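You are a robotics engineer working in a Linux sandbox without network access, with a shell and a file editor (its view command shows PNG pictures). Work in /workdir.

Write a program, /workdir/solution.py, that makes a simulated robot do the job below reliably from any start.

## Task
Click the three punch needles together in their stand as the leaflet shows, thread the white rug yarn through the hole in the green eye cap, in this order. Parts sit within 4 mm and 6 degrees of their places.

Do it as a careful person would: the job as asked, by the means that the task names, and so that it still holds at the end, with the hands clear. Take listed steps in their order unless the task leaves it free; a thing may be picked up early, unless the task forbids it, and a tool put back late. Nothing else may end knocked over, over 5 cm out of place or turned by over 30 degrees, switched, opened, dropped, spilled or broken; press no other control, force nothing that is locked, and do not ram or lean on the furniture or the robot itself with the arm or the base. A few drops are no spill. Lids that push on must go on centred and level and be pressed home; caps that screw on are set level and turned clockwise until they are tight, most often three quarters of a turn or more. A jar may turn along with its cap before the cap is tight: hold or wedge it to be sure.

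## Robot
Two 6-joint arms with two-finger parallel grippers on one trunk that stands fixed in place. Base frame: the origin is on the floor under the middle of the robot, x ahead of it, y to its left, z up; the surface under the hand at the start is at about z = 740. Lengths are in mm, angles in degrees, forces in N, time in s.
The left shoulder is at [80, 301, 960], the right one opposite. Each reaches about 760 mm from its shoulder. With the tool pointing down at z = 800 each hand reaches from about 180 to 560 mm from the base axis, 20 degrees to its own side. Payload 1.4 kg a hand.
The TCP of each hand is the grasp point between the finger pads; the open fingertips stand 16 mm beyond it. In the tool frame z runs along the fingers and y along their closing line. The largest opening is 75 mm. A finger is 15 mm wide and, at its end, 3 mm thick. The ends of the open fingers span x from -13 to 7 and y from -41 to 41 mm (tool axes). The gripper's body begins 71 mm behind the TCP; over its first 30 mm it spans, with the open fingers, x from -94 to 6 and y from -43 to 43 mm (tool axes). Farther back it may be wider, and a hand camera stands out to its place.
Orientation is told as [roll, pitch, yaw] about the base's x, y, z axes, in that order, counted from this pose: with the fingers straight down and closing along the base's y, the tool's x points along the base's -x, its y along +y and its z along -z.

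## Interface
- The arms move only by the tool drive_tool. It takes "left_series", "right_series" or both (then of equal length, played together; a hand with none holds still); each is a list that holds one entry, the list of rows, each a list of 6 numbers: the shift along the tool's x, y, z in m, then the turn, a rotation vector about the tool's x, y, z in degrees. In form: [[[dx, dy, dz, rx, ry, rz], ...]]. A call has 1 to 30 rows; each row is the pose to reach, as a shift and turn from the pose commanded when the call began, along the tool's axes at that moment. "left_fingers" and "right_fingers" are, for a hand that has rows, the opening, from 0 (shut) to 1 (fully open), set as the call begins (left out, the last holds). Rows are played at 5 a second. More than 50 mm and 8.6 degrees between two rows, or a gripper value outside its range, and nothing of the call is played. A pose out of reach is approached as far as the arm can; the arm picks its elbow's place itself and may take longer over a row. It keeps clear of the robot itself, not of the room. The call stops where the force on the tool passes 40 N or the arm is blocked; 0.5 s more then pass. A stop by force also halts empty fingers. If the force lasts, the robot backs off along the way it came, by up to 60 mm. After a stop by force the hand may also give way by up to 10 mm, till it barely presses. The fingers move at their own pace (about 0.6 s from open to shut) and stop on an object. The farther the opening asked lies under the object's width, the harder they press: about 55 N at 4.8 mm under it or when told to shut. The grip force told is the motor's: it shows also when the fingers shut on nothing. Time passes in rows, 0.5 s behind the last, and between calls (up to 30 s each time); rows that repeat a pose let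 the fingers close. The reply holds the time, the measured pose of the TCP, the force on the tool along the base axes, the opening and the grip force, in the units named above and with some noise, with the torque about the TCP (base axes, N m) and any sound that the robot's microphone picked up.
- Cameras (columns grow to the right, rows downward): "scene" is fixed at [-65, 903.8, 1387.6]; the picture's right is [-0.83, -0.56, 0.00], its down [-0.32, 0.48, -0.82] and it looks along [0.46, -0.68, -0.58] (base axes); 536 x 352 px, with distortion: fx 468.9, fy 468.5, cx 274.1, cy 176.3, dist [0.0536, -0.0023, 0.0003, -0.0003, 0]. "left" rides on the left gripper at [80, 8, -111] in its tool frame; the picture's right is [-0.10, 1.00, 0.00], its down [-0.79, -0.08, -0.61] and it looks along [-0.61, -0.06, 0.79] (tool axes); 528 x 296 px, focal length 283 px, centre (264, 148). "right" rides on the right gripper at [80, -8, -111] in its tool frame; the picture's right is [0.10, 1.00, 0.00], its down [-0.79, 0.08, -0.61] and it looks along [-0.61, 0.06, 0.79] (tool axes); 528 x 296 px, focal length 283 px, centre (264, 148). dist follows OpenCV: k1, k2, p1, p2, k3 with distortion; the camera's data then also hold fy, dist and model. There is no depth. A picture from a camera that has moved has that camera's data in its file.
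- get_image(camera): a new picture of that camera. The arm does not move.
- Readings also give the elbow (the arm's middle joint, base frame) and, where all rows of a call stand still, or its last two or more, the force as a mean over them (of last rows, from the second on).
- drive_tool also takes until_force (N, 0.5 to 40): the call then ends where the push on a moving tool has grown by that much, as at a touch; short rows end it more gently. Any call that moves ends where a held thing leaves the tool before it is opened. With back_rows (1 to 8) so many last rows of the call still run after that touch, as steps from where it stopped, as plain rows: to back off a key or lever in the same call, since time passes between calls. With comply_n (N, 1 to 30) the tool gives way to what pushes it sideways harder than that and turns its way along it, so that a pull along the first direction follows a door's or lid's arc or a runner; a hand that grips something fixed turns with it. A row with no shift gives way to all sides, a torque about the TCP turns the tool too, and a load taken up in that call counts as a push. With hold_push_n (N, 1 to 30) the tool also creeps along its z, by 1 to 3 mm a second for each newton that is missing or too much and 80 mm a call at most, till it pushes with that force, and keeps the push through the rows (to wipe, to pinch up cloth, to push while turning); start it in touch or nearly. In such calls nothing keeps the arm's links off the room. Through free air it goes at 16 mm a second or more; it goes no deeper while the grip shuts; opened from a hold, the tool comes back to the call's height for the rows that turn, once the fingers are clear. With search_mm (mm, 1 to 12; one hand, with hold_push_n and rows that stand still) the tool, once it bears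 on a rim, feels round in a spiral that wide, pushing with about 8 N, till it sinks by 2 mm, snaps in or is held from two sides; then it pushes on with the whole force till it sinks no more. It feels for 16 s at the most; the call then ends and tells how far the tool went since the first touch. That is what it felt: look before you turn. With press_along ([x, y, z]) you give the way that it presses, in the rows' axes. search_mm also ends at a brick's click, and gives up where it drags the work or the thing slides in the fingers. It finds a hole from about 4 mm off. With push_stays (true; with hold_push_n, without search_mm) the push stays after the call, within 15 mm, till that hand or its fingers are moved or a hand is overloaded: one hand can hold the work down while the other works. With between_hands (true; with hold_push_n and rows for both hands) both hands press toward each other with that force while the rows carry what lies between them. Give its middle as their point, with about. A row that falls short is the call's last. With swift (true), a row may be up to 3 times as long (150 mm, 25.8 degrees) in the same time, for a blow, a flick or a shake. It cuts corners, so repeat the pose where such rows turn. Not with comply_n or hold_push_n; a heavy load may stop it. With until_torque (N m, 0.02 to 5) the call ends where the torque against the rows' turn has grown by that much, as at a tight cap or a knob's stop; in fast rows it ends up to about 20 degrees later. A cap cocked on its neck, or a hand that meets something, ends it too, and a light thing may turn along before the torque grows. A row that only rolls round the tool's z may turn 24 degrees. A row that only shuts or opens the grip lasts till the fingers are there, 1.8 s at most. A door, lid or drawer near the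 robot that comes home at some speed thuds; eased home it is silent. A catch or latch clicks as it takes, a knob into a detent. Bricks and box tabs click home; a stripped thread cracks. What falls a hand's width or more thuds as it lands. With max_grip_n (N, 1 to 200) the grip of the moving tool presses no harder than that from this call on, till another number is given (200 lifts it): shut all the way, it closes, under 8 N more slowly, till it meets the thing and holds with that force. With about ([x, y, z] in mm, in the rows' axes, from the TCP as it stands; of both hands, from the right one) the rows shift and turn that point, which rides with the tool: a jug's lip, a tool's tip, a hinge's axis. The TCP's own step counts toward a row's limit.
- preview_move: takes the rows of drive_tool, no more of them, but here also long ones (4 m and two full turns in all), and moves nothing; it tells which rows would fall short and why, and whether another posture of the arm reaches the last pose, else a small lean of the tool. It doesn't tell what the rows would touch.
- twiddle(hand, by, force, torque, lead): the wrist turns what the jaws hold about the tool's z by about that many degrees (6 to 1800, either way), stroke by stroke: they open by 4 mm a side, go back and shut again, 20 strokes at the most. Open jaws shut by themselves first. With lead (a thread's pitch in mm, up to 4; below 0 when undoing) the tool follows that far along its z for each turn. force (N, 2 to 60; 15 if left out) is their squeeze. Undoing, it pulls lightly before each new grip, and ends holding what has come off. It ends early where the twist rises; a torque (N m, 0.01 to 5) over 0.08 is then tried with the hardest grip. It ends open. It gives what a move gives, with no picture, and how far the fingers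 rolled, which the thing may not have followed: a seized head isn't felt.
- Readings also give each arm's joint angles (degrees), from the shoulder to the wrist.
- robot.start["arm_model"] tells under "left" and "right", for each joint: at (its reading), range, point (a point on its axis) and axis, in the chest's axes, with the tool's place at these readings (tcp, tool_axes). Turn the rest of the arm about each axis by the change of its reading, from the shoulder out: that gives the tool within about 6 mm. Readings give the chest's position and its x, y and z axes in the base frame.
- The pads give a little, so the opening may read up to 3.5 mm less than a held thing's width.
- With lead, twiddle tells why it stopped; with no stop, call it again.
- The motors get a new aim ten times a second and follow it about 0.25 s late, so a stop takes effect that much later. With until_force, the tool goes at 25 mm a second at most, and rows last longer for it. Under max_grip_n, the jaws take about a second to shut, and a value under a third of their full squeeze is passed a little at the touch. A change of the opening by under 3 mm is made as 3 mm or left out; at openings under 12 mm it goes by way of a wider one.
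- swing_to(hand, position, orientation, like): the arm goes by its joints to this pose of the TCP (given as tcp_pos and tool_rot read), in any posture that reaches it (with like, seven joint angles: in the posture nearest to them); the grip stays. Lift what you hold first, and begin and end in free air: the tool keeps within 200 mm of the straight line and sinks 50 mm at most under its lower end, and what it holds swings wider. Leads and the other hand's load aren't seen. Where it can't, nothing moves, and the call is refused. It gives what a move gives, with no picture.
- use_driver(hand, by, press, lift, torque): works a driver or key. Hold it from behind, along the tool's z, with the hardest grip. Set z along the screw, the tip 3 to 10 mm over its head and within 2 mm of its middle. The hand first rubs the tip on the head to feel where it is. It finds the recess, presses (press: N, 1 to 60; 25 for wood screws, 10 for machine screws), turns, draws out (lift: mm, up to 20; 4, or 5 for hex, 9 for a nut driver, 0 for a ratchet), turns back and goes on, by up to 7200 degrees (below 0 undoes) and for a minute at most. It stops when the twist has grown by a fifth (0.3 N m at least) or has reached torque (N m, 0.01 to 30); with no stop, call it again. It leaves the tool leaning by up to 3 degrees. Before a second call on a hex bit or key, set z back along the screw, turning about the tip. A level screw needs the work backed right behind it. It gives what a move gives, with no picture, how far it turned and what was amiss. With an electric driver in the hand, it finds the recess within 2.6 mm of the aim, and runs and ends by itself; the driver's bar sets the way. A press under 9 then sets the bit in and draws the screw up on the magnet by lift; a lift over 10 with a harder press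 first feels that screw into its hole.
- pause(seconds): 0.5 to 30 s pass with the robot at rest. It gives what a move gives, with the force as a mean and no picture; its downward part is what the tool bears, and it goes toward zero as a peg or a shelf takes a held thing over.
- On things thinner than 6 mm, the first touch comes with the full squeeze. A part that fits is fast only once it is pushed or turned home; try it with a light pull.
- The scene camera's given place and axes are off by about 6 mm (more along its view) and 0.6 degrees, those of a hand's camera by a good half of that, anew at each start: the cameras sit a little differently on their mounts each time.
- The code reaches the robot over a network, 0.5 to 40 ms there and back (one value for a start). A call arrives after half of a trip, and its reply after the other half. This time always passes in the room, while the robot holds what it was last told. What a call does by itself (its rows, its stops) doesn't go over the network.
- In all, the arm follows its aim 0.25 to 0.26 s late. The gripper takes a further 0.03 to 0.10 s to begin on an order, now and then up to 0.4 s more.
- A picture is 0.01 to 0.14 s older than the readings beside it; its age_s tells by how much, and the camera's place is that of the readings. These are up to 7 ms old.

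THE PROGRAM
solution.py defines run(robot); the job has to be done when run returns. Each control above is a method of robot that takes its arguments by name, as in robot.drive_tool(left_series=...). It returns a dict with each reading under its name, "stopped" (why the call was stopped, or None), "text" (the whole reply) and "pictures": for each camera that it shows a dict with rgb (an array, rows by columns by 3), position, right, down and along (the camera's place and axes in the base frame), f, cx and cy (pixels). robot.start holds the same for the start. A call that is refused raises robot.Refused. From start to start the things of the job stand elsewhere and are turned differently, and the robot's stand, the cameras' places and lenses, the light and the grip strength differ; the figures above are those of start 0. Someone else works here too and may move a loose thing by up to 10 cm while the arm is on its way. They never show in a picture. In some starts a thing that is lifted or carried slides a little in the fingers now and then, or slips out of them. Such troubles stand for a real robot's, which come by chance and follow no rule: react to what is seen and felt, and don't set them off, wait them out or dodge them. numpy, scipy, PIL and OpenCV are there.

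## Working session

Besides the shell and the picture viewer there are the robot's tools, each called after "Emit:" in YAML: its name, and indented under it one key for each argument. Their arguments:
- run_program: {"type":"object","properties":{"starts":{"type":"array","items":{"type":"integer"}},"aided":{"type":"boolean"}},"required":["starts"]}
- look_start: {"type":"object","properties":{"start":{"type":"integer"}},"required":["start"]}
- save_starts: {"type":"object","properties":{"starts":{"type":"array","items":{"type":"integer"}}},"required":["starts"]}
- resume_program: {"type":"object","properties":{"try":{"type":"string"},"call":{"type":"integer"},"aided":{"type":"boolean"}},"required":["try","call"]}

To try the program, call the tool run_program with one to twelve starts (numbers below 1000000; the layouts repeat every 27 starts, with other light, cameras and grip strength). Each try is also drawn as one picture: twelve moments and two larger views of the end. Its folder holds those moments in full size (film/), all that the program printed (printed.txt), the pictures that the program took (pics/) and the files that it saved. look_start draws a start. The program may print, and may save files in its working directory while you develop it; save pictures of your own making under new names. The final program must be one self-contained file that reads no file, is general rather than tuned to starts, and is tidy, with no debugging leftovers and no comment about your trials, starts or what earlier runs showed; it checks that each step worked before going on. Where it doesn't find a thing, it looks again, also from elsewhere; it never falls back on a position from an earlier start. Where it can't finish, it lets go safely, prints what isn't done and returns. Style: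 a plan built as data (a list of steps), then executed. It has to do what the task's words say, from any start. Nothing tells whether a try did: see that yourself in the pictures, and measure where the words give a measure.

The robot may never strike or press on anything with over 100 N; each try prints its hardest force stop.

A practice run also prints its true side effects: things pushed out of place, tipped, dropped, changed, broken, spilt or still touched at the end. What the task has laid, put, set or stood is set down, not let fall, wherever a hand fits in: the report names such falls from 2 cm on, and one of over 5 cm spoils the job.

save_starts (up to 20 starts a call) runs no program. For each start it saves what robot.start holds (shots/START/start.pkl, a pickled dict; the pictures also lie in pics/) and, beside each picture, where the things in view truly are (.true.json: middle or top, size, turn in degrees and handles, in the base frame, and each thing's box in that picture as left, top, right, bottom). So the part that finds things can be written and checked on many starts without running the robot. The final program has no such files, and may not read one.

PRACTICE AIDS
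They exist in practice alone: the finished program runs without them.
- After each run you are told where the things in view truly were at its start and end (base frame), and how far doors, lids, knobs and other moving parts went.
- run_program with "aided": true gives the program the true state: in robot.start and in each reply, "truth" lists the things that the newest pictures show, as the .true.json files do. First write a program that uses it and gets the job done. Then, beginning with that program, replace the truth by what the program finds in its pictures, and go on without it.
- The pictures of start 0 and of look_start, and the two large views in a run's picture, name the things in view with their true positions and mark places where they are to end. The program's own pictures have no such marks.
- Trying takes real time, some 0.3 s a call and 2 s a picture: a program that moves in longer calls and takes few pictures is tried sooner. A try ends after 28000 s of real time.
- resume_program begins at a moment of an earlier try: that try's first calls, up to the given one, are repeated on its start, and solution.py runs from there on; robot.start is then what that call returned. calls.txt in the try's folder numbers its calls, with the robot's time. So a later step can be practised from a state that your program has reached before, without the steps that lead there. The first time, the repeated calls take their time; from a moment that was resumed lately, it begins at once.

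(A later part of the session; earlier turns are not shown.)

View /workdir/v/m.png

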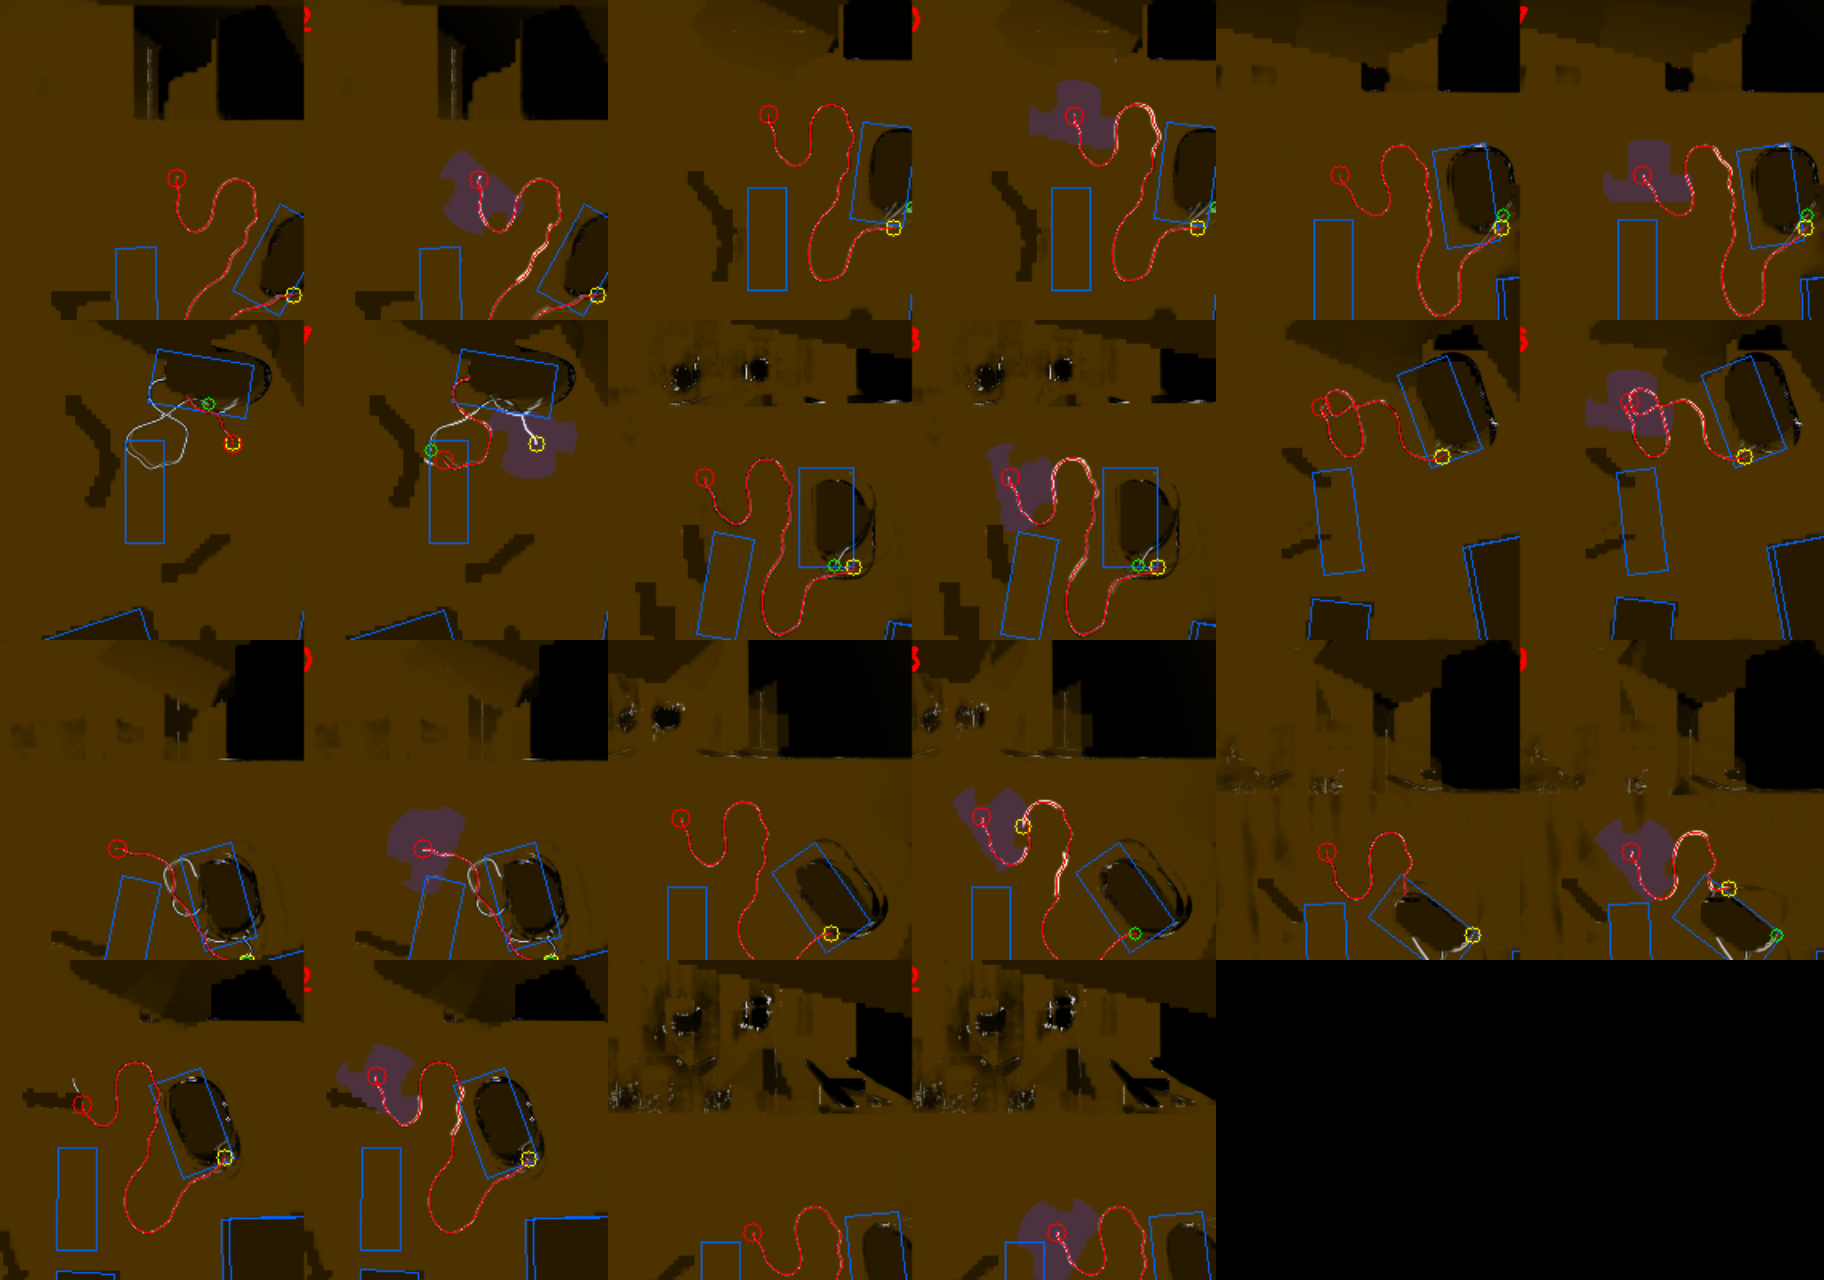

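```bash
cd /workdir && wc -l src/*.py && cp -r src src_c12pre && cat src/pb*.py
```

```text
    14 src/p0_head.py
   215 src/p1_geom.py
   124 src/p2_room.py
   328 src/p3_sight.py
    91 src/p4_things.py
   132 src/p5_belief.py
   189 src/p6_arm.py
   291 src/p7_cell.py
   155 src/p8_a_furniture.py
   354 src/p8_survey.py
   246 src/p9_grasps.py
   328 src/pa_steps.py
   276 src/pb_yarn.py
   417 src/pc_thread.py
   141 src/pd_plan.py
  3301 total
# ---------------------------------------------------------------- finding the yarn

YARN_LEVEL = TABLE + 1.5
YARN_STEP = 2.0  # between the points of a run that is traced in space
LONGEST_RUN = 70.0
UNDECIDED = 0.28
YARN_LENGTH = 700.0  # from the skein to the free end


def strands(picture, width):
    """For each pixel, from 0 to 1, how much it looks like the middle of a pale line about so many pixels wide.

    Such a line may be lighter or darker than its ground. Two more channels hold its doubled angle.
    """
    rgb, reach, angles, contrasts = picture.rgb, int(1.6 * width + 2), np.arange(0, 180, 22.5), []
    shades = np.dstack([rgb.mean(-1), 1.3 * (rgb[..., 0] - rgb[..., 2]), 1.3 * (rgb[..., 1] - rgb[..., ::2].mean(-1))])
    grid = np.stack(np.meshgrid(*[np.arange(-reach, reach + 1.0)] * 2), -1)
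    for angle in angles:
        offsets = [grid @ about(2, angle)[:2, :2] - [0, side * (0.75 * width + 1)] for side in (-1, 0, 1)]
        kernels = [np.exp(-norm(offset / [0.85 * width + 0.7, 0.23 * width + 0.35]) ** 2) for offset in offsets]
        left, middle, right = (cv2.filter2D(shades, -1, kernel / kernel.sum()) for kernel in kernels)
        step, rise = right - left, middle - left
        between = np.clip(np.sum(rise * step, -1) / (np.sum(step**2, -1) + 1), 0, 1)
        contrasts.append(np.maximum(norm(rise - between[..., None] * step) - 0.07 * norm(step), 0))
    soft, contrasts = cv2.GaussianBlur(rgb, (0, 0), 0.2 * width), np.stack(contrasts, -1)
    bright = soft.max(-1)
    pale = np.clip((0.33 - (bright - soft.min(-1)) / (bright + 25)) / 0.14, 0, 1) * np.clip(bright / 40 - 1.7, 0, 1)
    line = contrasts.max(-1) * pale / (0.3 * bright + 90)
    crest = line / (cv2.dilate(line, np.ones((3, 3)), iterations=max(round(width / 3), 1)) + 0.005)
    channels = np.dstack([np.ones_like(line), unit(contrasts**2 @ heading(2 * angles)[:, :2])])
    return (channels * (np.clip(4.5 * line - 0.12, 0, 1) * crest)[..., None]).astype(np.float32)


def follow_strand(value, start, direction, step, most=YARN_LENGTH, before=()):
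    """Points along a line on the table, as far as value(points) shows it or until it joins itself or the points before it."""
    path, turns = [start], np.arange(-44.0, 45, 4)
    while len(path) * step < most:
        ways = heading(direction + turns)
        values = value(path[-1] + ways[:, None] * step * np.array([0.7, 1.2, 1.8, 2.5])[:, None])
        k = np.argmax(values.mean(-1) * (1 - (turns / 90) ** 2))
        if values[k].max() < 0.22:
            break
        path.append(path[-1] + step * ways[k])
        direction += turns[k]
        if len(path) > 12 and norm(np.array(path[-8:])[:, None] - [*before, *path[:-12]]).min(-1).max() < 0.8 * step:
            del path[-8:]
            break
    path = np.array(path)
    return path[:1 + max([0, *np.flatnonzero(value(path) > 0.22)])]


def strand_through(value, seed, step, origin):
    """The whole line that passes through a point; the half that sets out toward an origin is traced first."""
    directions = bearing(origin - seed) + np.arange(-90, 90, 10)
    probes = seed + heading(directions)[:, None] * step * np.linspace(-3, 3, 9)[:, None]
    direction = directions[value(probes).mean(-1).argmax()]
    first = follow_strand(value, seed, direction, step)[:0:-1]
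    return np.vstack([first, follow_strand(value, seed, direction + 180, step, before=first)])


def point_along(line, distance):
    lengths = np.concatenate([[0], np.cumsum(norm(np.diff(line, axis=0)))])
    return np.stack([np.interp(distance, lengths, column) for column in line.T], -1)


def length_of(line):
    return norm(np.diff(line, axis=0)).sum()


def plain_evidence(picture, spot):
    """A function that tells from 0 to 1 how well a picture shows yarn at points near a spot on the table."""
    image = strands(picture, 3 * picture.f[0] / norm(picture.local(spot)))
    return lambda points: lookup(image, picture.project(points))[..., 0] * picture.shows(points)


def realign(picture, line, distance):
    """A line on the table, shifted onto the yarn that a close picture shows round a distance along it."""
    shifts = np.array(list(itertools.product(range(-12, 13), range(-12, 13), [0])))
    stretch = point_along(line, distance + np.arange(-24, 25, 2.0))
    fits = plain_evidence(picture, stretch[12])(stretch + shifts[:, None]).mean(-1)
    return line + shifts[np.argmax(fits / (1 + norm(shifts) / 30) - 0.1 * shifts.any(-1))]


@dataclass
class End:
    """A line of yarn on the table that may begin at its free end."""
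    line: np.ndarray
    bare: float  # the share of open table round its beginning
    close: bool  # that has been seen from close by
    merit: float


class YarnMap:
    """What pictures show of the yarn on the table."""

    def __init__(self, cell, pictures=()):
        self.skein = cell.furniture["skein"][0].place
        self.sums = np.zeros(PLAN.shape[:2] + (4,), np.float32)  # of yarn, wood and closeness, and of their weights
        for picture in pictures:
            self.add(cell, picture)

    def solids(self, cell):
        skein = Rod(carry(self.skein, [-32, 0, 0]), carry(self.skein, [32, 0, 0]), 33)
        return [*map(cell.shape, cell.known()), skein, *cell.furniture["point block"], *cell.furniture["leaflet"]]

    def add(self, cell, picture, spot=None):
        """Take a picture in; a close one of a spot replaces what the others have shown round there."""
        width = 2.5 if spot is None else 3 * picture.f[0] / norm(picture.local(spot))
        line = cv2.dilate(strands(picture, width)[..., 0], np.ones((2 * int(width / 4) + 1,) * 2))
        layers = np.dstack([line, 1 - paleness(picture), np.full_like(line, spot is not None), np.ones_like(line)])
        layers, weight = in_plan(picture, layers, YARN_LEVEL, self.solids(cell))
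        if spot is not None:
            layers[norm(PLAN - spot[:2]) > 70, 2] = 0
            self.sums *= 1 - weight[..., None]
        self.sums += weight[..., None] ** 2 * layers

    def spots(self, least):
        """Where it shows yarn at least so well, the nearest to the skein first."""
        spots = plan_points(YARN_LEVEL)[self.layers()[..., 0] > least]
        return spots[np.argsort(norm(spots - pos(self.skein)))]

    def layers(self):
        """Yarn, wood and closeness; what has not been seen counts as half wood."""
        layers = (self.sums[..., :3] + np.float32([0, 0.001, 0])) / (self.sums[..., 3:] + 0.002)
        layers[..., 0] *= np.pad(ndimage.uniform_filter(layers[..., 1], 9)[1:-1, 1:-1] > 0.35, 1)
        layers[norm(PLAN - pos(self.skein)[:2]) > YARN_LENGTH, 0] = 0
        return layers

    def ends(self, cell):
        """Both ends of every line, the likeliest free end first."""
        layers, seeds, ends = self.layers(), self.spots(0.45), []

        def shown(points):
            return lookup(layers, (points[..., :2] - PLAN_CORNER) / PLAN_STEP)

        while len(seeds):
            found = strand_through(lambda points: shown(points)[..., 0], seeds[0], 3.0, pos(self.skein))
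            seeds = seeds[1:][norm(seeds[1:, None] - found).min(-1) > 6]
            for line in (found, found[::-1]) if len(found) > 11 else ():
                fan = line[0] + heading(bearing(line[0] - line[3]) + np.arange(-60, 61, 10)) * np.arange(7.0, 24, 2)[:, None, None]
                yarn, wood, close = np.moveaxis(shown(fan), -1, 0)
                bare = np.mean(wood * (clearance(fan, 0, self.solids(cell) + cell.furniture["skein"]) > 3))
                bare *= cell.yarn_fold is None or norm(line[0] - cell.yarn_fold) > 20
                merit = bare**2 * (1 - 0.8 * yarn[:5].max()) * np.sqrt(np.sum(shown(line)[:200, 0] ** 2))
                ends.append(End(line, bare, close[:4].min() > 0.6, merit))
        return sorted(ends, key=lambda end: -end.merit)


def examine_ends(cell, line):
    """Look closely at the beginning of a line and then at other likely ends; gives the line of the first that lies free."""
    looked = []
    while line is not None and len(looked) < 6:
        looked.append(point_along(line, 10))
        cell.yarn_map.add(cell, cell.view(looked[-1], (0, 25)), looked[-1])
        ends = [end for end in cell.yarn_map.ends(cell) if end.bare > 0.3]
        ends = [end for end in ends if end.close and end.bare > 0.75 or not end.close and norm(looked - end.line[0]).min() > 25]
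        line = ends[0].line if ends else None
        if ends and ends[0].close:
            return line
    return None


def find_yarn(cell):
    """Find the yarn's free end, and tell whether that worked; failing that, take its part farthest from the skein for it."""
    skein = pos(cell.furniture["skein"][0].place)
    near = pos(cell.place(EYED)) if cell.yarn is None else cell.yarn[0]
    between = norm(WORK_AREA - skein) + norm(WORK_AREA - near) < norm(skein - near) + 300
    cell.yarn = examine_ends(cell, cell.yarn)
    for points, count in ((WORK_AREA[between], 8), (WORK_AREA, 14)):
        if cell.yarn is None:
            cell.yarn_map = YarnMap(cell, search(cell, points, count))
            cell.yarn = examine_ends(cell, next((end.line for end in cell.yarn_map.ends(cell)), None))
    if cell.yarn is not None:
        return True
    line = max((end.line for end in cell.yarn_map.ends(cell)), key=len, default=None)
    if line is None:
        raise Trouble("the yarn is not to be found")
    k = norm(line - skein).argmax()
    cell.yarn = max(line[k:], line[k::-1], key=len)
    return False


def sight_range(picture, shapes):
    """For every fourth pixel, how far it is to the first of some shapes."""
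    rays = picture.ray(np.stack(np.meshgrid(*(np.arange(0, size + 4, 4) for size in picture.size)), -1))
    ranges = np.full(rays.shape[:-1], 40.0)
    for _ in range(24):
        ranges += np.maximum(clearance(pos(picture.place) + ranges[..., None] * rays, 0, shapes) - 1, 0)
    return ranges.astype(np.float32)


def yarn_evidence(cell, picture, spot):
    """A function that tells from 0 to 1 how well a picture shows yarn that runs through points near a spot along directions.

    Where they are hidden or lie before a pale ground, it is undecided.
    """
    scale, other = picture.f[0] / norm(picture.local(spot)), OTHER[picture.camera]
    pale = cv2.blur(paleness(picture) * np.clip((picture.rgb.min(-1) - 60) / 100, 0, 1), (5 * round(3 * scale) + 1,) * 2)
    image = np.dstack([strands(picture, 3 * scale), np.clip(pale - 0.4, 0, UNDECIDED)])
    shapes = arm_shapes(other, picture.postures[other], cell.belief.place(other, picture.postures), cell.arms[other].gap)
    ranges = sight_range(picture, shapes + [cell.shape(name) for name in cell.known() if name in PARTS])

    def value(points, ways):
        pixels = picture.project(points)
        (line, cosine, sine, least), run = lookup(image, pixels).T, (picture.project(points + ways) - pixels) / scale
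        doubled = heading(2 * bearing(run))
        line -= 0.6 * np.minimum(2 * norm(run), 1) * (line - doubled[:, 0] * cosine - doubled[:, 1] * sine)
        hidden = norm(points - pos(picture.place)) > lookup(ranges, pixels / 4) + 3
        return np.where(picture.shows(points), np.maximum(line, np.maximum(least, UNDECIDED * hidden)), UNDECIDED)

    return value


def agreement(cell, pictures, spot):
    """The evidence of several pictures together, in which one that denies the yarn weighs most."""
    evidence = [yarn_evidence(cell, picture, spot) for picture in pictures]
    return lambda points, ways: np.exp(np.mean([np.log(shown(points, ways) + 0.08) for shown in evidence], 0)) - 0.08


def cone(*rings):
    """Directions round z, for each ring (angle, count) so many at that angle, and their angles."""
    angles, turns = np.vstack([np.column_stack([np.full(count, angle), np.arange(count) * 360 / count]) for angle, count in rings]).T
    return (about(2, turns) @ about(0, angles))[..., 2], angles


def trace_yarn(value, starts, penalties, way, spread, expected=0.0):
    """The likeliest run of the yarn from one of some starts to its tip, setting out within an angle of a direction.

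    Up to its expected length, little evidence is enough.
    """
    bends, angles = cone((0, 1), (9, 6), (24, 6))
    ways, off = cone(*((angle, 1 + angle // 3) for angle in range(0, spread + 1, 15)))
    paths, ways = np.repeat(starts, len(ways), 0)[:, None], np.tile(spin(frame_along(way), ways), (len(starts), 1))
    totals = -(penalties[:, None] + (off / 70) ** 2).ravel()
    best, dips = (totals.max(), paths[totals.argmax()]), np.zeros(len(totals))
    parents, costs = np.arange(len(totals)), 0
    while len(parents) and (length := paths.shape[1] * YARN_STEP) <= (1.25 * expected or LONGEST_RUN):
        tips = paths[parents, -1] + YARN_STEP * ways
        gains = YARN_STEP * (value(tips, ways) - np.interp(length - expected, [-5, 1, 9], [0.17, 0.43, 0.43 + 0.15 * (expected > 0)])) - costs
        totals, dips = totals[parents] + gains, np.maximum(dips[parents] - gains, 0)
        order = np.argsort(-totals)[:4000]
        order = order[(dips[order] < 3) & (norm(paths[parents[order], :-4] - tips[order, None]) > 8).all(-1)]
        keep = order[np.sort(np.unique(np.round(np.hstack([tips / 0.9, ways / 0.3])[order]), True, axis=0)[1])[:600]]
        paths, totals, dips = np.hstack([paths[parents[keep]], tips[keep, None]]), totals[keep], dips[keep]
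        best = max([best, *zip(totals[:1], paths[:1])], key=lambda offer: offer[0])
        ways = np.einsum("nij,bj->nbi", frame_along(ways[keep]), bends).reshape(-1, 3)
        parents, costs = np.repeat(np.arange(len(keep)), len(bends)), np.tile((angles / 45) ** 2, len(keep))
    return best[1]


def patch(centre, way, reach):
    """Points of a disc square to a direction, and how far each is from its centre."""
    across = np.array(list(itertools.product(np.arange(-reach, reach + 0.1), np.arange(-reach, reach + 0.1), [0])))
    across = across[norm(across) <= reach]
    return centre + spin(frame_along(way), across), norm(across)


def watch(cell, spots, way, hands, pictures, count, keep_off=()):
    """Add pictures that show some spots along a direction from different sides, with nothing pale behind them."""
    pale, target, pictures = cell.furniture["leaflet"] + cell.furniture["skein"], spots.mean(0), list(pictures)
    screens = [cell.shape(name) for name in cell.known() if name in PARTS and name != EYED]
    screens += [shape for hand in HANDS if hand not in hands for shape in cell.arm_shapes(hand)]

    def rate(sights):
        behind = target + sights[:, None] * np.arange(0.0, 330, 10)[:, None]
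        before = spots[:, None, None] - sights[:, None] * np.geomspace(3, 200, 20)[:, None]
        worth = np.clip(clearance(behind, 0, pale, 25).min(-1) / 25, 0.1, 1) * (1 - (sights @ way) ** 2) ** 2
        worth *= np.clip(clearance(before, 0, screens, 3).min(-1) / 3, 0.03, 1).mean(0) ** 3
        for picture in pictures:
            normal = unit(np.cross(target - pos(picture.place), way))
            worth *= np.clip(np.abs(sights @ normal), 0.1, 0.85) ** (2 / len(pictures))
        return worth

    for _ in range(count):
        pictures.append(cell.view(target, (0, 70), hands, rate, keep_off))
    return pictures
```

```bash
cd /workdir && cat src/pc*.py
```

```text
# ---------------------------------------------------------------- taking the yarn off the table

YARN_OUT, YARN_OPENING = 38.0, 14.0  # how much of its end stands out before the fingers, and their opening round it
SQUARE, ASKEW = np.array([30, 24, 10]), np.array([42, 34, 11])  # limits to the angles of a pinch: for threading, for moving the yarn


def frame_toward(way):
    """The attitude of a tool that points down with its x along a direction."""
    return frame_along(way)[..., [2, 0, 1]] * [1, -1, -1]


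def offering(attitudes, point, spot):
    """Tool poses that bring a point of the tool to a spot."""
    return pose(attitudes, spot - spin(attitudes, point))


def pinching(spots, ways, angles=np.zeros(3)):
    """Tool poses with the fingertips on the table at spots and with x along directions, but for some angles."""
    attitudes = frame_toward(ways) @ about(2, angles[..., 0]) @ about(1, angles[..., 1]) @ about(0, angles[..., 2])
    rise, bank = attitudes[..., 2, :1], attitudes[..., 2, 1:2]
    toward_low_corner = np.clip(20 * rise, -5, 5)
    lift = 0.5 + 7 * np.abs(rise) - toward_low_corner * rise + (YARN_OPENING / 2 + 3) * np.abs(bank)
    return offering(attitudes, FINGER_TIP.mean(0) - toward_low_corner * [1, 0, 0], spots * [1, 1, 0] + (TABLE + lift) * UP)


def yarn_root(pitch):
    """In the tool frame, where pinched yarn leaves the fingers, with x along it and z up from the table."""
    return inverse(pinching(np.zeros(3), heading(0), np.array([0, pitch, 0]))) @ at(8, 0, YARN_LEVEL)


STRAIGHT_END = carry(yarn_root(0), np.arange(0, YARN_OUT, YARN_STEP)[:, None] * [1, 0, 0])


@dataclass
class Pinch:
    """A way to pinch the yarn off the table."""
    hand: str
    out: float  # how far from its end
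    side: int  # the end then stands out on this side of the tool's x
    angles: np.ndarray  # the tool's turn from the yarn's direction, its pitch and its roll
    score: float
    leash: float = 0.0  # so far from the skein it may be carried


def pinch_at(line, out, side, angles):
    front, back = point_along(line, [out, out + 14])
    return pinching((front + back) / 2, side * (front - back), angles)


def pinch_ease(cell, hand, tools):
    return np.minimum(ease(cell, hand, from_above(shifted(tools, 3.5 * UP)), YARN_OPENING, cell.shapes()) / 0.6, 1)


def plan_pinch(cell, hand, out, side, limits):
    """The best way for a hand to pinch the yarn at a place, as squarely as its reach allows."""
    angles = cell.rng.uniform(-1, 1, (300, 3)) * limits * np.minimum(np.linspace(0, 2, 300), 1)[:, None]
    scores = pinch_ease(cell, hand, pinch_at(cell.yarn, out, side, angles)) / (1 + norm(angles / [40, 18, 11]) ** 2)
    own, spots = point_along(cell.yarn, out + np.arange(-9.0, 24, 2)), cell.yarn_map.spots(0.5)
    strays = np.sum((norm(spots - own[8]) < 10) & (norm(spots[:, None] - own).min(-1) > 4.5))
    return Pinch(hand, out, side, angles[scores.argmax()], scores.max() / (1 + (strays / 2) ** 2))


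def level_end(cell, picture):
    """The yarn from the fingers to its tip, in the tool frame, as if it stood out level."""
    root = yarn_root(cell.pinch.angles[1])
    place, directions = cell.arms[cell.yarn_hand].tool @ root, np.arange(-80.0, 81, 5)
    shown = plain_evidence(picture, pos(place))

    def value(points):
        return shown(carry(place, points))

    direction = directions[value(heading(directions)[:, None] * np.arange(2.0, 11)[:, None]).mean(-1).argmax()]
    return carry(root, follow_strand(value, np.zeros(3), direction, YARN_STEP, LONGEST_RUN))


def held_end(cell, pictures, expected):
    """The yarn from the fingers to its tip, in the tool frame, from several pictures."""
    tool = cell.arms[cell.yarn_hand].tool
    root = tool @ yarn_root(cell.pinch.angles[1])
    value = agreement(cell, pictures, carry(root, [15, 0, 0]))
    starts, off = patch(pos(root), rot(root)[:, 0], 3)
    return carry(inverse(tool), trace_yarn(value, starts, 0.15 * off**2, rot(root)[:, 0], 60, expected))


def pinch_yarn(cell, pinch):
    """Pinch the yarn off the table; tells whether it has come along."""
    hand, arm, tips = pinch.hand, cell.arms[pinch.hand], FINGER_TIP.mean(0)

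    def target(height):
        return shifted(pinch_at(cell.yarn, pinch.out, pinch.side, pinch.angles), height * UP)

    cell.park(OTHER[hand])
    arm.set_fingers(YARN_OPENING)
    cell.go(hand, arm.joints_for(target(35)))
    cell.yarn = realign(cell.look(hand), cell.yarn, pinch.out)
    arm.slide(target(7))
    arm.settle(target(6), tips, 1.2)
    arm.hold_still(3)
    free = arm.force[2]
    for height in (3, 1, -0.5, -2, -3.5, -5, -6.5, -8, -10):
        arm.creep(target(height), tips, rows=3)
        arm.hold_still(3)
        if height < 0 and arm.force[2] > max(4.5, free + 2):
            break
    arm.set_fingers(0)
    arm.hold_still(2)
    cell.yarn_hand, cell.pinch, cell.held = hand, pinch, STRAIGHT_END
    arm.slide(target(HOVER))
    first = level_end(cell, cell.look(hand))
    arm.slide(max((arm.tool @ at(0, side, -10) for side in (-15, 15)),
                  key=lambda tool: np.nan_to_num(cell.room(hand, arm.joints_for(tool), cell.obstacles(hand)), nan=-99)))
    cell.held = min(first, level_end(cell, cell.look(hand)), key=len)  # what lies behind it cannot prolong it twice
    if length_of(cell.held) < 7:
        arm.slide(target(8))
        arm.bumps.append(arm.tool)
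        cell.yarn_hand = None
        let_go(cell, hand, YARN_OPENING)
    return cell.yarn_hand is not None


def lay_yarn(cell):
    """Lay the held yarn down where its end can be taken for the eye.

    A short end is drawn forward to straighten what follows it; a long one is let down tip first.
    """
    hand, skein, pinch = cell.yarn_hand, pos(cell.furniture["skein"][0].place), cell.pinch
    arm, spots, extra = cell.arms[hand], free_spots(cell, 4000, 55), max(pinch.out, length_of(cell.held)) - YARN_OUT
    ways = heading(bearing(spots - skein) + cell.rng.uniform(-65, 65, len(spots)))
    places = pinching(spots - max(extra, 0) * ways, pinch.side * ways, pinch.angles * [0, 1, 0])
    starts = shifted(places, 8 * UP + (extra * (ways + UP) if extra > 20 else -50 * ways))
    feeds = {other: plan_feed(cell, other, STRAIGHT_END)[0] for other in HANDS}
    scores = np.max([both(pinch_ease(cell, other, pinching(spots, ways)), feeds[other]) for other in HANDS], 0) + 0.02
    scores = np.minimum(scores, np.minimum(pinch_ease(cell, hand, places), pinch_ease(cell, hand, starts)))
    reach, travel = norm(pos(starts) - skein), (pos(starts) - pos(arm.tool)) * [1, 1, 0]
    scores *= (2 + np.sum(unit(travel) * ways, -1)) / (1 + (reach / pinch.leash) ** 10 + (150 / reach) ** 3 + norm(travel) / 1000)
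    if not scores.any():
        raise Trouble("there is no place to lay the yarn")
    best = scores.argmax()
    cell.go(hand, arm.joints_for(shifted(starts[best], HOVER * UP)), 20.0)
    arm.slide(starts[best], shifted(places[best], 4 * UP))
    cell.yarn = spots[best] * [1, 1, 0] + YARN_LEVEL * UP + np.arange(YARN_OUT, -40, -4)[:, None] * ways[best]
    cell.yarn_hand, cell.yarn_fold = None, carry(places[best], FINGER_TIP.mean(0))
    let_go(cell, hand, YARN_OPENING)


def fit_to_feed(held):
    return 0.6 * YARN_OUT < length_of(held) < 1.23 * YARN_OUT and norm(held[-1] - held[0]) > 0.75 * length_of(held)


def take_yarn(cell):
    """Take the yarn near its end with a hand that can bring it to the eye, if need be by way of a better place."""
    if cell.yarn_hand or cell.threaded is not None:
        return
    feeds = {hand: plan_feed(cell, hand, STRAIGHT_END)[0] for hand in HANDS}
    for relays_left in (3, 2, 1, 0):
        free = find_yarn(cell)
        farthest = length_of(cell.yarn) - 10
        outs = np.unique(np.minimum(YARN_OUT + np.array([-5, 0, 5]), farthest))
        pinch = max((plan_pinch(cell, hand, out, 1, SQUARE) for hand in HANDS for out in outs),
                    key=lambda way: both(way.score, feeds[way.hand]) / (1 + abs(way.out - YARN_OUT) / 25))
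        wanted = min(EASY_ENOUGH, 0.4 * max(feeds.values())) if relays_left else 0
        direct = free and pinch.out > 0.75 * YARN_OUT and both(pinch.score, feeds[pinch.hand]) > wanted
        if not direct:
            outs = np.unique(np.minimum([YARN_OUT, 55, 75, 110, 160, 220], farthest))
            pinch = max((plan_pinch(cell, *way, ASKEW) for way in itertools.product(HANDS, outs, (1, -1))),
                        key=lambda way: min(way.score, 0.6) / (way.out + 30))
        if pinch.score <= 0:
            break
        lies = norm(point_along(cell.yarn, pinch.out) - pos(cell.furniture["skein"][0].place))
        if pinch_yarn(cell, replace(pinch, leash=max(lies + 30, 0.7 * free * (YARN_LENGTH - pinch.out)))):
            cell.yarn, cell.yarn_map = None, YarnMap(cell)
            if direct and fit_to_feed(cell.held):
                return
            lay_yarn(cell)
    raise Trouble("the end of the yarn cannot be taken")


# ---------------------------------------------------------------- threading the eye

YARN_PAD = np.array([-2.0, 0, 10])  # where the fingers take an end that stands free
STAND_OFF = 20.0  # the held end is looked at so far before the eye
RETREAT = at(-3, 0, -27)  # the way in which opened fingers leave the yarn
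ENOUGH_THROUGH, WANTED_THROUGH = 54.0, 115.0  # a shorter end may be pulled back by the weight of the rest


def eye_of(cell):
    """The middle of the eye, with x along its hole."""
    return cell.place(EYED) @ at(z=EYE_CENTRE)


def eye_shapes(cell, thickness=2.0):
    return [cell.shape(EYED), Box(eye_of(cell), np.array([thickness, 2 * EYE_RADIUS + 2, 2 * EYE_RADIUS + 2]))]


def scatter_about(rng, frames, limits, count):
    """Random attitudes, turned from frames about their z, y and x in turn by at most the limits."""
    z, y, x = (rng.uniform(-1, 1, (count, 3)) * limits).T
    return frames @ about(2, z) @ about(1, y) @ about(0, x)


def slant_of(attitudes, held, way):
    """How far the tip of a held end and the whole of it point off a direction."""
    tip, whole = (angle_between(spin(attitudes, held[-1] - held[k]), way) for k in (-5, 0))
    return np.hypot(0.8 * tip, 0.6 * whole)


def beyond_eye(cell, tool, held):
    """The part of a held end that has passed the eye."""
    line = carry(tool, held)
    return line[norm(line - pos(eye_of(cell))).argmin():]


def plan_take(cell, hand, far, count=4000):
    """The score and the tool pose of the best way to pinch an end that has come through the eye."""
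    spots, rng = cell.rng.integers(3, min(len(far) - 1, 18), count), cell.rng
    along = unit(far[spots + 1] - far[spots - 2])
    attitudes = scatter_about(rng, scatter_about(rng, frame_toward(along), (0, 0, 100), count), (30, 65, 0), count)
    tools = offering(attitudes @ about(2, rng.choice([0, 180], count)), YARN_PAD, far[spots])
    stations = np.array([tools @ at(z=-30), tools, shifted(tools, 15 * unit(far[4] - far[0]))])
    scores = ease(cell, hand, stations, YARN_OPENING, cell.shapes([EYED, "yarn end"]), eye_shapes(cell, 6.0))
    scores *= np.minimum(1, (len(far) - 1 - spots) * YARN_STEP / 9) * (1 - np.abs(np.sum(attitudes[..., 1] * along, -1)))
    return scores.max(), tools[scores.argmax()]


def plan_hand_over(cell, feeder, tool, held, count=4000):
    """The same while the feeding hand still holds the yarn."""
    places = (tool, tool @ RETREAT)
    with cell.supposing([shape for T in places for shape in arm_shapes(feeder, cell.arms[feeder].joints_for(T), T, 8)]):
        return plan_take(cell, OTHER[feeder], beyond_eye(cell, tool, held), count)


def plan_feed(cell, hand, held):
    """The score, direction and attitude of the best way to push an end, held as given, into the eye.

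    Yarn that comes from the side of its skein turns the needle least, and the other hand should have room to take it.
    """
    eye, offers = eye_of(cell), [(0, None, None)]
    from_skein = unit((pos(eye) - pos(cell.furniture["skein"][0].place)) * [1, 1, 0])
    for way in (rot(eye)[:, 0], -rot(eye)[:, 0]):
        attitudes = scatter_about(cell.rng, frame_toward(way), (45, 40, 125), 6000)
        attitudes = attitudes[slant_of(attitudes, held, way) < 35]
        inside = offering(attitudes, held[2], pos(eye))
        stations = np.array([offering(attitudes, held[-1], pos(eye) - STAND_OFF * way), inside, inside @ RETREAT])
        scores = ease(cell, hand, stations, 3.0, cell.shapes([EYED]), eye_shapes(cell)) * (0.65 + 0.35 * way @ from_skein)
        scores *= np.minimum(1 - attitudes[:, 2, 2] / 1.3, 1) / (1 + (slant_of(attitudes, held, way) / 20) ** 2)
        for side in (-1, 1):
            for k in np.argsort(-scores * (side * attitudes[..., 2] @ np.cross(UP, way) > 0))[:1]:
                if 0.5 * max(offer[0] for offer in offers) < scores[k]:
                    taking = plan_hand_over(cell, hand, inside[k], held, 1500)[0]
                    offers.append((scores[k] * min(0.55 + 1.5 * taking, 1), way, attitudes[k]))
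    return max(offers, key=lambda offer: offer[0])


def feed_yarn(cell):
    """Push the held end into the eye as far as the fingers can go."""
    if cell.threaded is not None:
        return
    hand = cell.yarn_hand
    arm, watcher, way, attitude, length = cell.arms[hand], OTHER[hand], None, None, length_of(cell.held)

    def target(point, before):
        return offering(attitude, point, pos(eye_of(cell)) - before * way)

    def measure(spots):
        inside = target(cell.held[2], 0)
        keep_off, pictures = arm_shapes(hand, arm.joints_for(inside), inside, 0), [cell.look(hand)]
        for count in (2, 1, 1):
            pictures = watch(cell, carry(arm.tool, spots), way, (watcher,), pictures, count, keep_off)
            if abs(length_of(seen := held_end(cell, pictures, length)) - length) < 7:
                break
        return seen

    for attempt in range(5):
        if way is None or slant_of(attitude, cell.held, way) > 35:
            _, way, attitude = plan_feed(cell, hand, cell.held)
            if way is None:
                break
            cell.park(watcher)
            cell.go(hand, arm.joints_for(shifted(target(cell.held[-1], STAND_OFF), 15 * UP)), 20.0)
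        cell.look(hand)
        arm.slide(target(cell.held[-1], STAND_OFF))
        held = measure(cell.held[[2, len(cell.held) // 2, -1]])
        if not fit_to_feed(held):
            if attempt >= 2:
                break
            way = None
            continue
        cell.held = held
        if slant_of(attitude, held, way) > 35:
            continue
        arm.slide(target(held[-1], 7), pace=4)
        arm.settle(target(held[-1], 3), held[-1], 1.0, LAX)
        planned, attitude = attitude, rot(arm.tool)
        arm.creep(target(held[-3], 0), held[-3], LAX, 5)
        arm.slide(target(held[len(held) // 2], 0), target(held[3], 0), pace=3)
        seen = measure(held[[4, len(held) // 2, -1]])
        ahead = carry(inverse(pose(frame_toward(way), pos(eye_of(cell)))), carry(arm.tool, seen))
        if ahead[-1, 0] > 0.4 * length_of(held) and norm(ahead - [3, 0, 0]).min() < 5:
            cell.threaded, cell.held = way, seen
            return
        arm.slide(target(held[-1], STAND_OFF), pace=5)
        way, attitude = None if read_eye(cell, EYED, (watcher,)) else way, planned
    cell.park(watcher)
    lay_yarn(cell)
    raise Trouble("the yarn does not go into the eye")


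def leave_yarn(cell, hand):
    """Let go of the yarn near the eye and back away from it."""
    arm = cell.arms[hand]
    arm.set_fingers(8)
    if cell.yarn_hand == hand:
        cell.yarn_hand = None
    arm.slide(arm.tool @ RETREAT, pace=5)
    back_off(cell, hand)
    cell.park(hand)


def through_eye(cell, pictures):
    """The runs of yarn from the eye to its tip and toward its skein; None unless it passes through the hole."""
    eye = pos(eye_of(cell)) - 1.5 * UP
    value = agreement(cell, pictures, eye)
    starts = 1.5 * np.array([node for node in itertools.product(range(-2, 3), repeat=3) if np.dot(node, node) < 6])
    first = trace_yarn(value, eye + starts, 0.03 * norm(starts) ** 2, cell.threaded, 90)
    if len(first) < 6:
        return None
    runs = [first, trace_yarn(value, first[:1], np.zeros(1), first[0] - first[3], 30)]
    if len(runs[1]) < 6 or norm(runs[0][4] - runs[1][4]) < 13 or norm((runs[0][4] + runs[1][4]) / 2 - eye) > 5:
        return None
    runs.sort(key=lambda run: -unit(run[4] - run[0]) @ cell.threaded - 0.8 * (length_of(run) < 50))
    return runs if length_of(runs[1]) > 44 else None


def hanging_end(cell):
    """The end of the yarn behind the eye, once no hand holds it; the arms keep off both runs from then on."""
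    way, pictures = cell.threaded, []
    for across in (way, np.cross(UP, way), way):
        pictures += watch(cell, pos(eye_of(cell)) + np.array([[-10], [10], [25]]) * way, across, HANDS, [], 3)
        if runs := through_eye(cell, pictures[-3:]) or len(pictures) > 3 and through_eye(cell, pictures):
            for name, run in zip(("yarn end", "yarn"), runs):
                cell.furniture[name] = [Rod(start, end, 2) for start, end in zip(run[3::4], [*run[7::4], run[-1]])]
            return runs[0]
    if not any(EYED in picture.found for picture in pictures):
        check_place(cell, EYED)
    cell.threaded = None
    cell.furniture.update({"yarn end": [], "yarn": []})
    raise Trouble("the yarn is not in the eye")


def plan_pull(cell, hand, wanted):
    """The end pose of the best way for a pinching hand to draw the yarn on by a length, along the hole if it can."""
    count, rng, tool, eye = 2500, cell.rng, cell.arms[hand].tool, pos(eye_of(cell))
    aside, slope, share = rng.uniform(-70, 70, count), rng.uniform(-0.8, 0.2, count), rng.uniform(0.2, 1, count)
    pad, bend = carry(tool, YARN_PAD), rng.normal(size=(count, 3)) * 20
    ends = eye + (norm(pad - eye) + share * wanted)[:, None] * unit(heading(bearing(cell.threaded) + aside) + slope[:, None] * UP)
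    stations = [offering(turn(f * bend) @ rot(tool), YARN_PAD, pad + f * (ends - pad)) for f in (0.2, 0.45, 0.7, 1)]
    scores = ease(cell, hand, np.array([*stations, stations[-1] @ RETREAT]), 6.0,
                  cell.shapes([EYED, "yarn", "yarn end"]), eye_shapes(cell))
    scores *= share**2 / (1 + (aside / 40) ** 2 + (slope + 0.3) ** 2 + (norm(bend) / 100) ** 2)
    if not scores.any():
        raise Trouble("there is no room to draw the yarn on")
    return stations[-1][scores.argmax()]


def take_end(cell, hand, tool):
    """Pinch the end behind the eye with a hand at a pose."""
    arm, grasp = cell.arms[hand], inverse(eye_of(cell)) @ tool
    arm.set_fingers(YARN_OPENING)
    cell.go(hand, arm.joints_for(tool @ at(z=-30)))
    for short in (10, 0):
        cell.look(hand)
        arm.slide(eye_of(cell) @ grasp @ at(z=-short), pace=5)
    arm.settle(eye_of(cell) @ grasp, YARN_PAD, 1.2, LAX)
    arm.set_fingers(0)
    cell.yarn_hand = hand


def pull_end(cell, hand, far):
    cell.arms[hand].slide(plan_pull(cell, hand, WANTED_THROUGH - length_of(far)), pace=5)
    leave_yarn(cell, hand)


def hand_over(cell):
    """Have the other hand take the end and draw it on before the feeding hand lets go, if there is room for both."""
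    feeder = cell.yarn_hand
    tool = cell.arms[feeder].tool
    far = beyond_eye(cell, tool, cell.held)
    score, taking = plan_hand_over(cell, feeder, tool, cell.held)
    if score > 0.08:
        take_end(cell, OTHER[feeder], taking)
    leave_yarn(cell, feeder)
    if cell.yarn_hand:
        pull_end(cell, cell.yarn_hand, far)


def draw_yarn(cell):
    """Take the end behind the eye and draw it on until it hangs there by itself."""
    if cell.yarn_hand:
        hand_over(cell)
    for _ in range(4):
        far = hanging_end(cell)
        if length_of(far) > ENOUGH_THROUGH:
            return
        (score, tool), hand = max(((plan_take(cell, hand, far), hand) for hand in HANDS), key=lambda offer: offer[0][0])
        if score <= 0:
            square_eye(cell, EYED)
            continue
        cell.park(OTHER[hand])
        take_end(cell, hand, tool)
        pull_end(cell, hand, far)
    raise Trouble("the yarn cannot be drawn far enough through the eye")


def check_yarn(cell):
    """See that the yarn still hangs in the eye."""
    if length_of(hanging_end(cell)) < 0.75 * ENOUGH_THROUGH:
        raise Trouble("the yarn has slid back")
```

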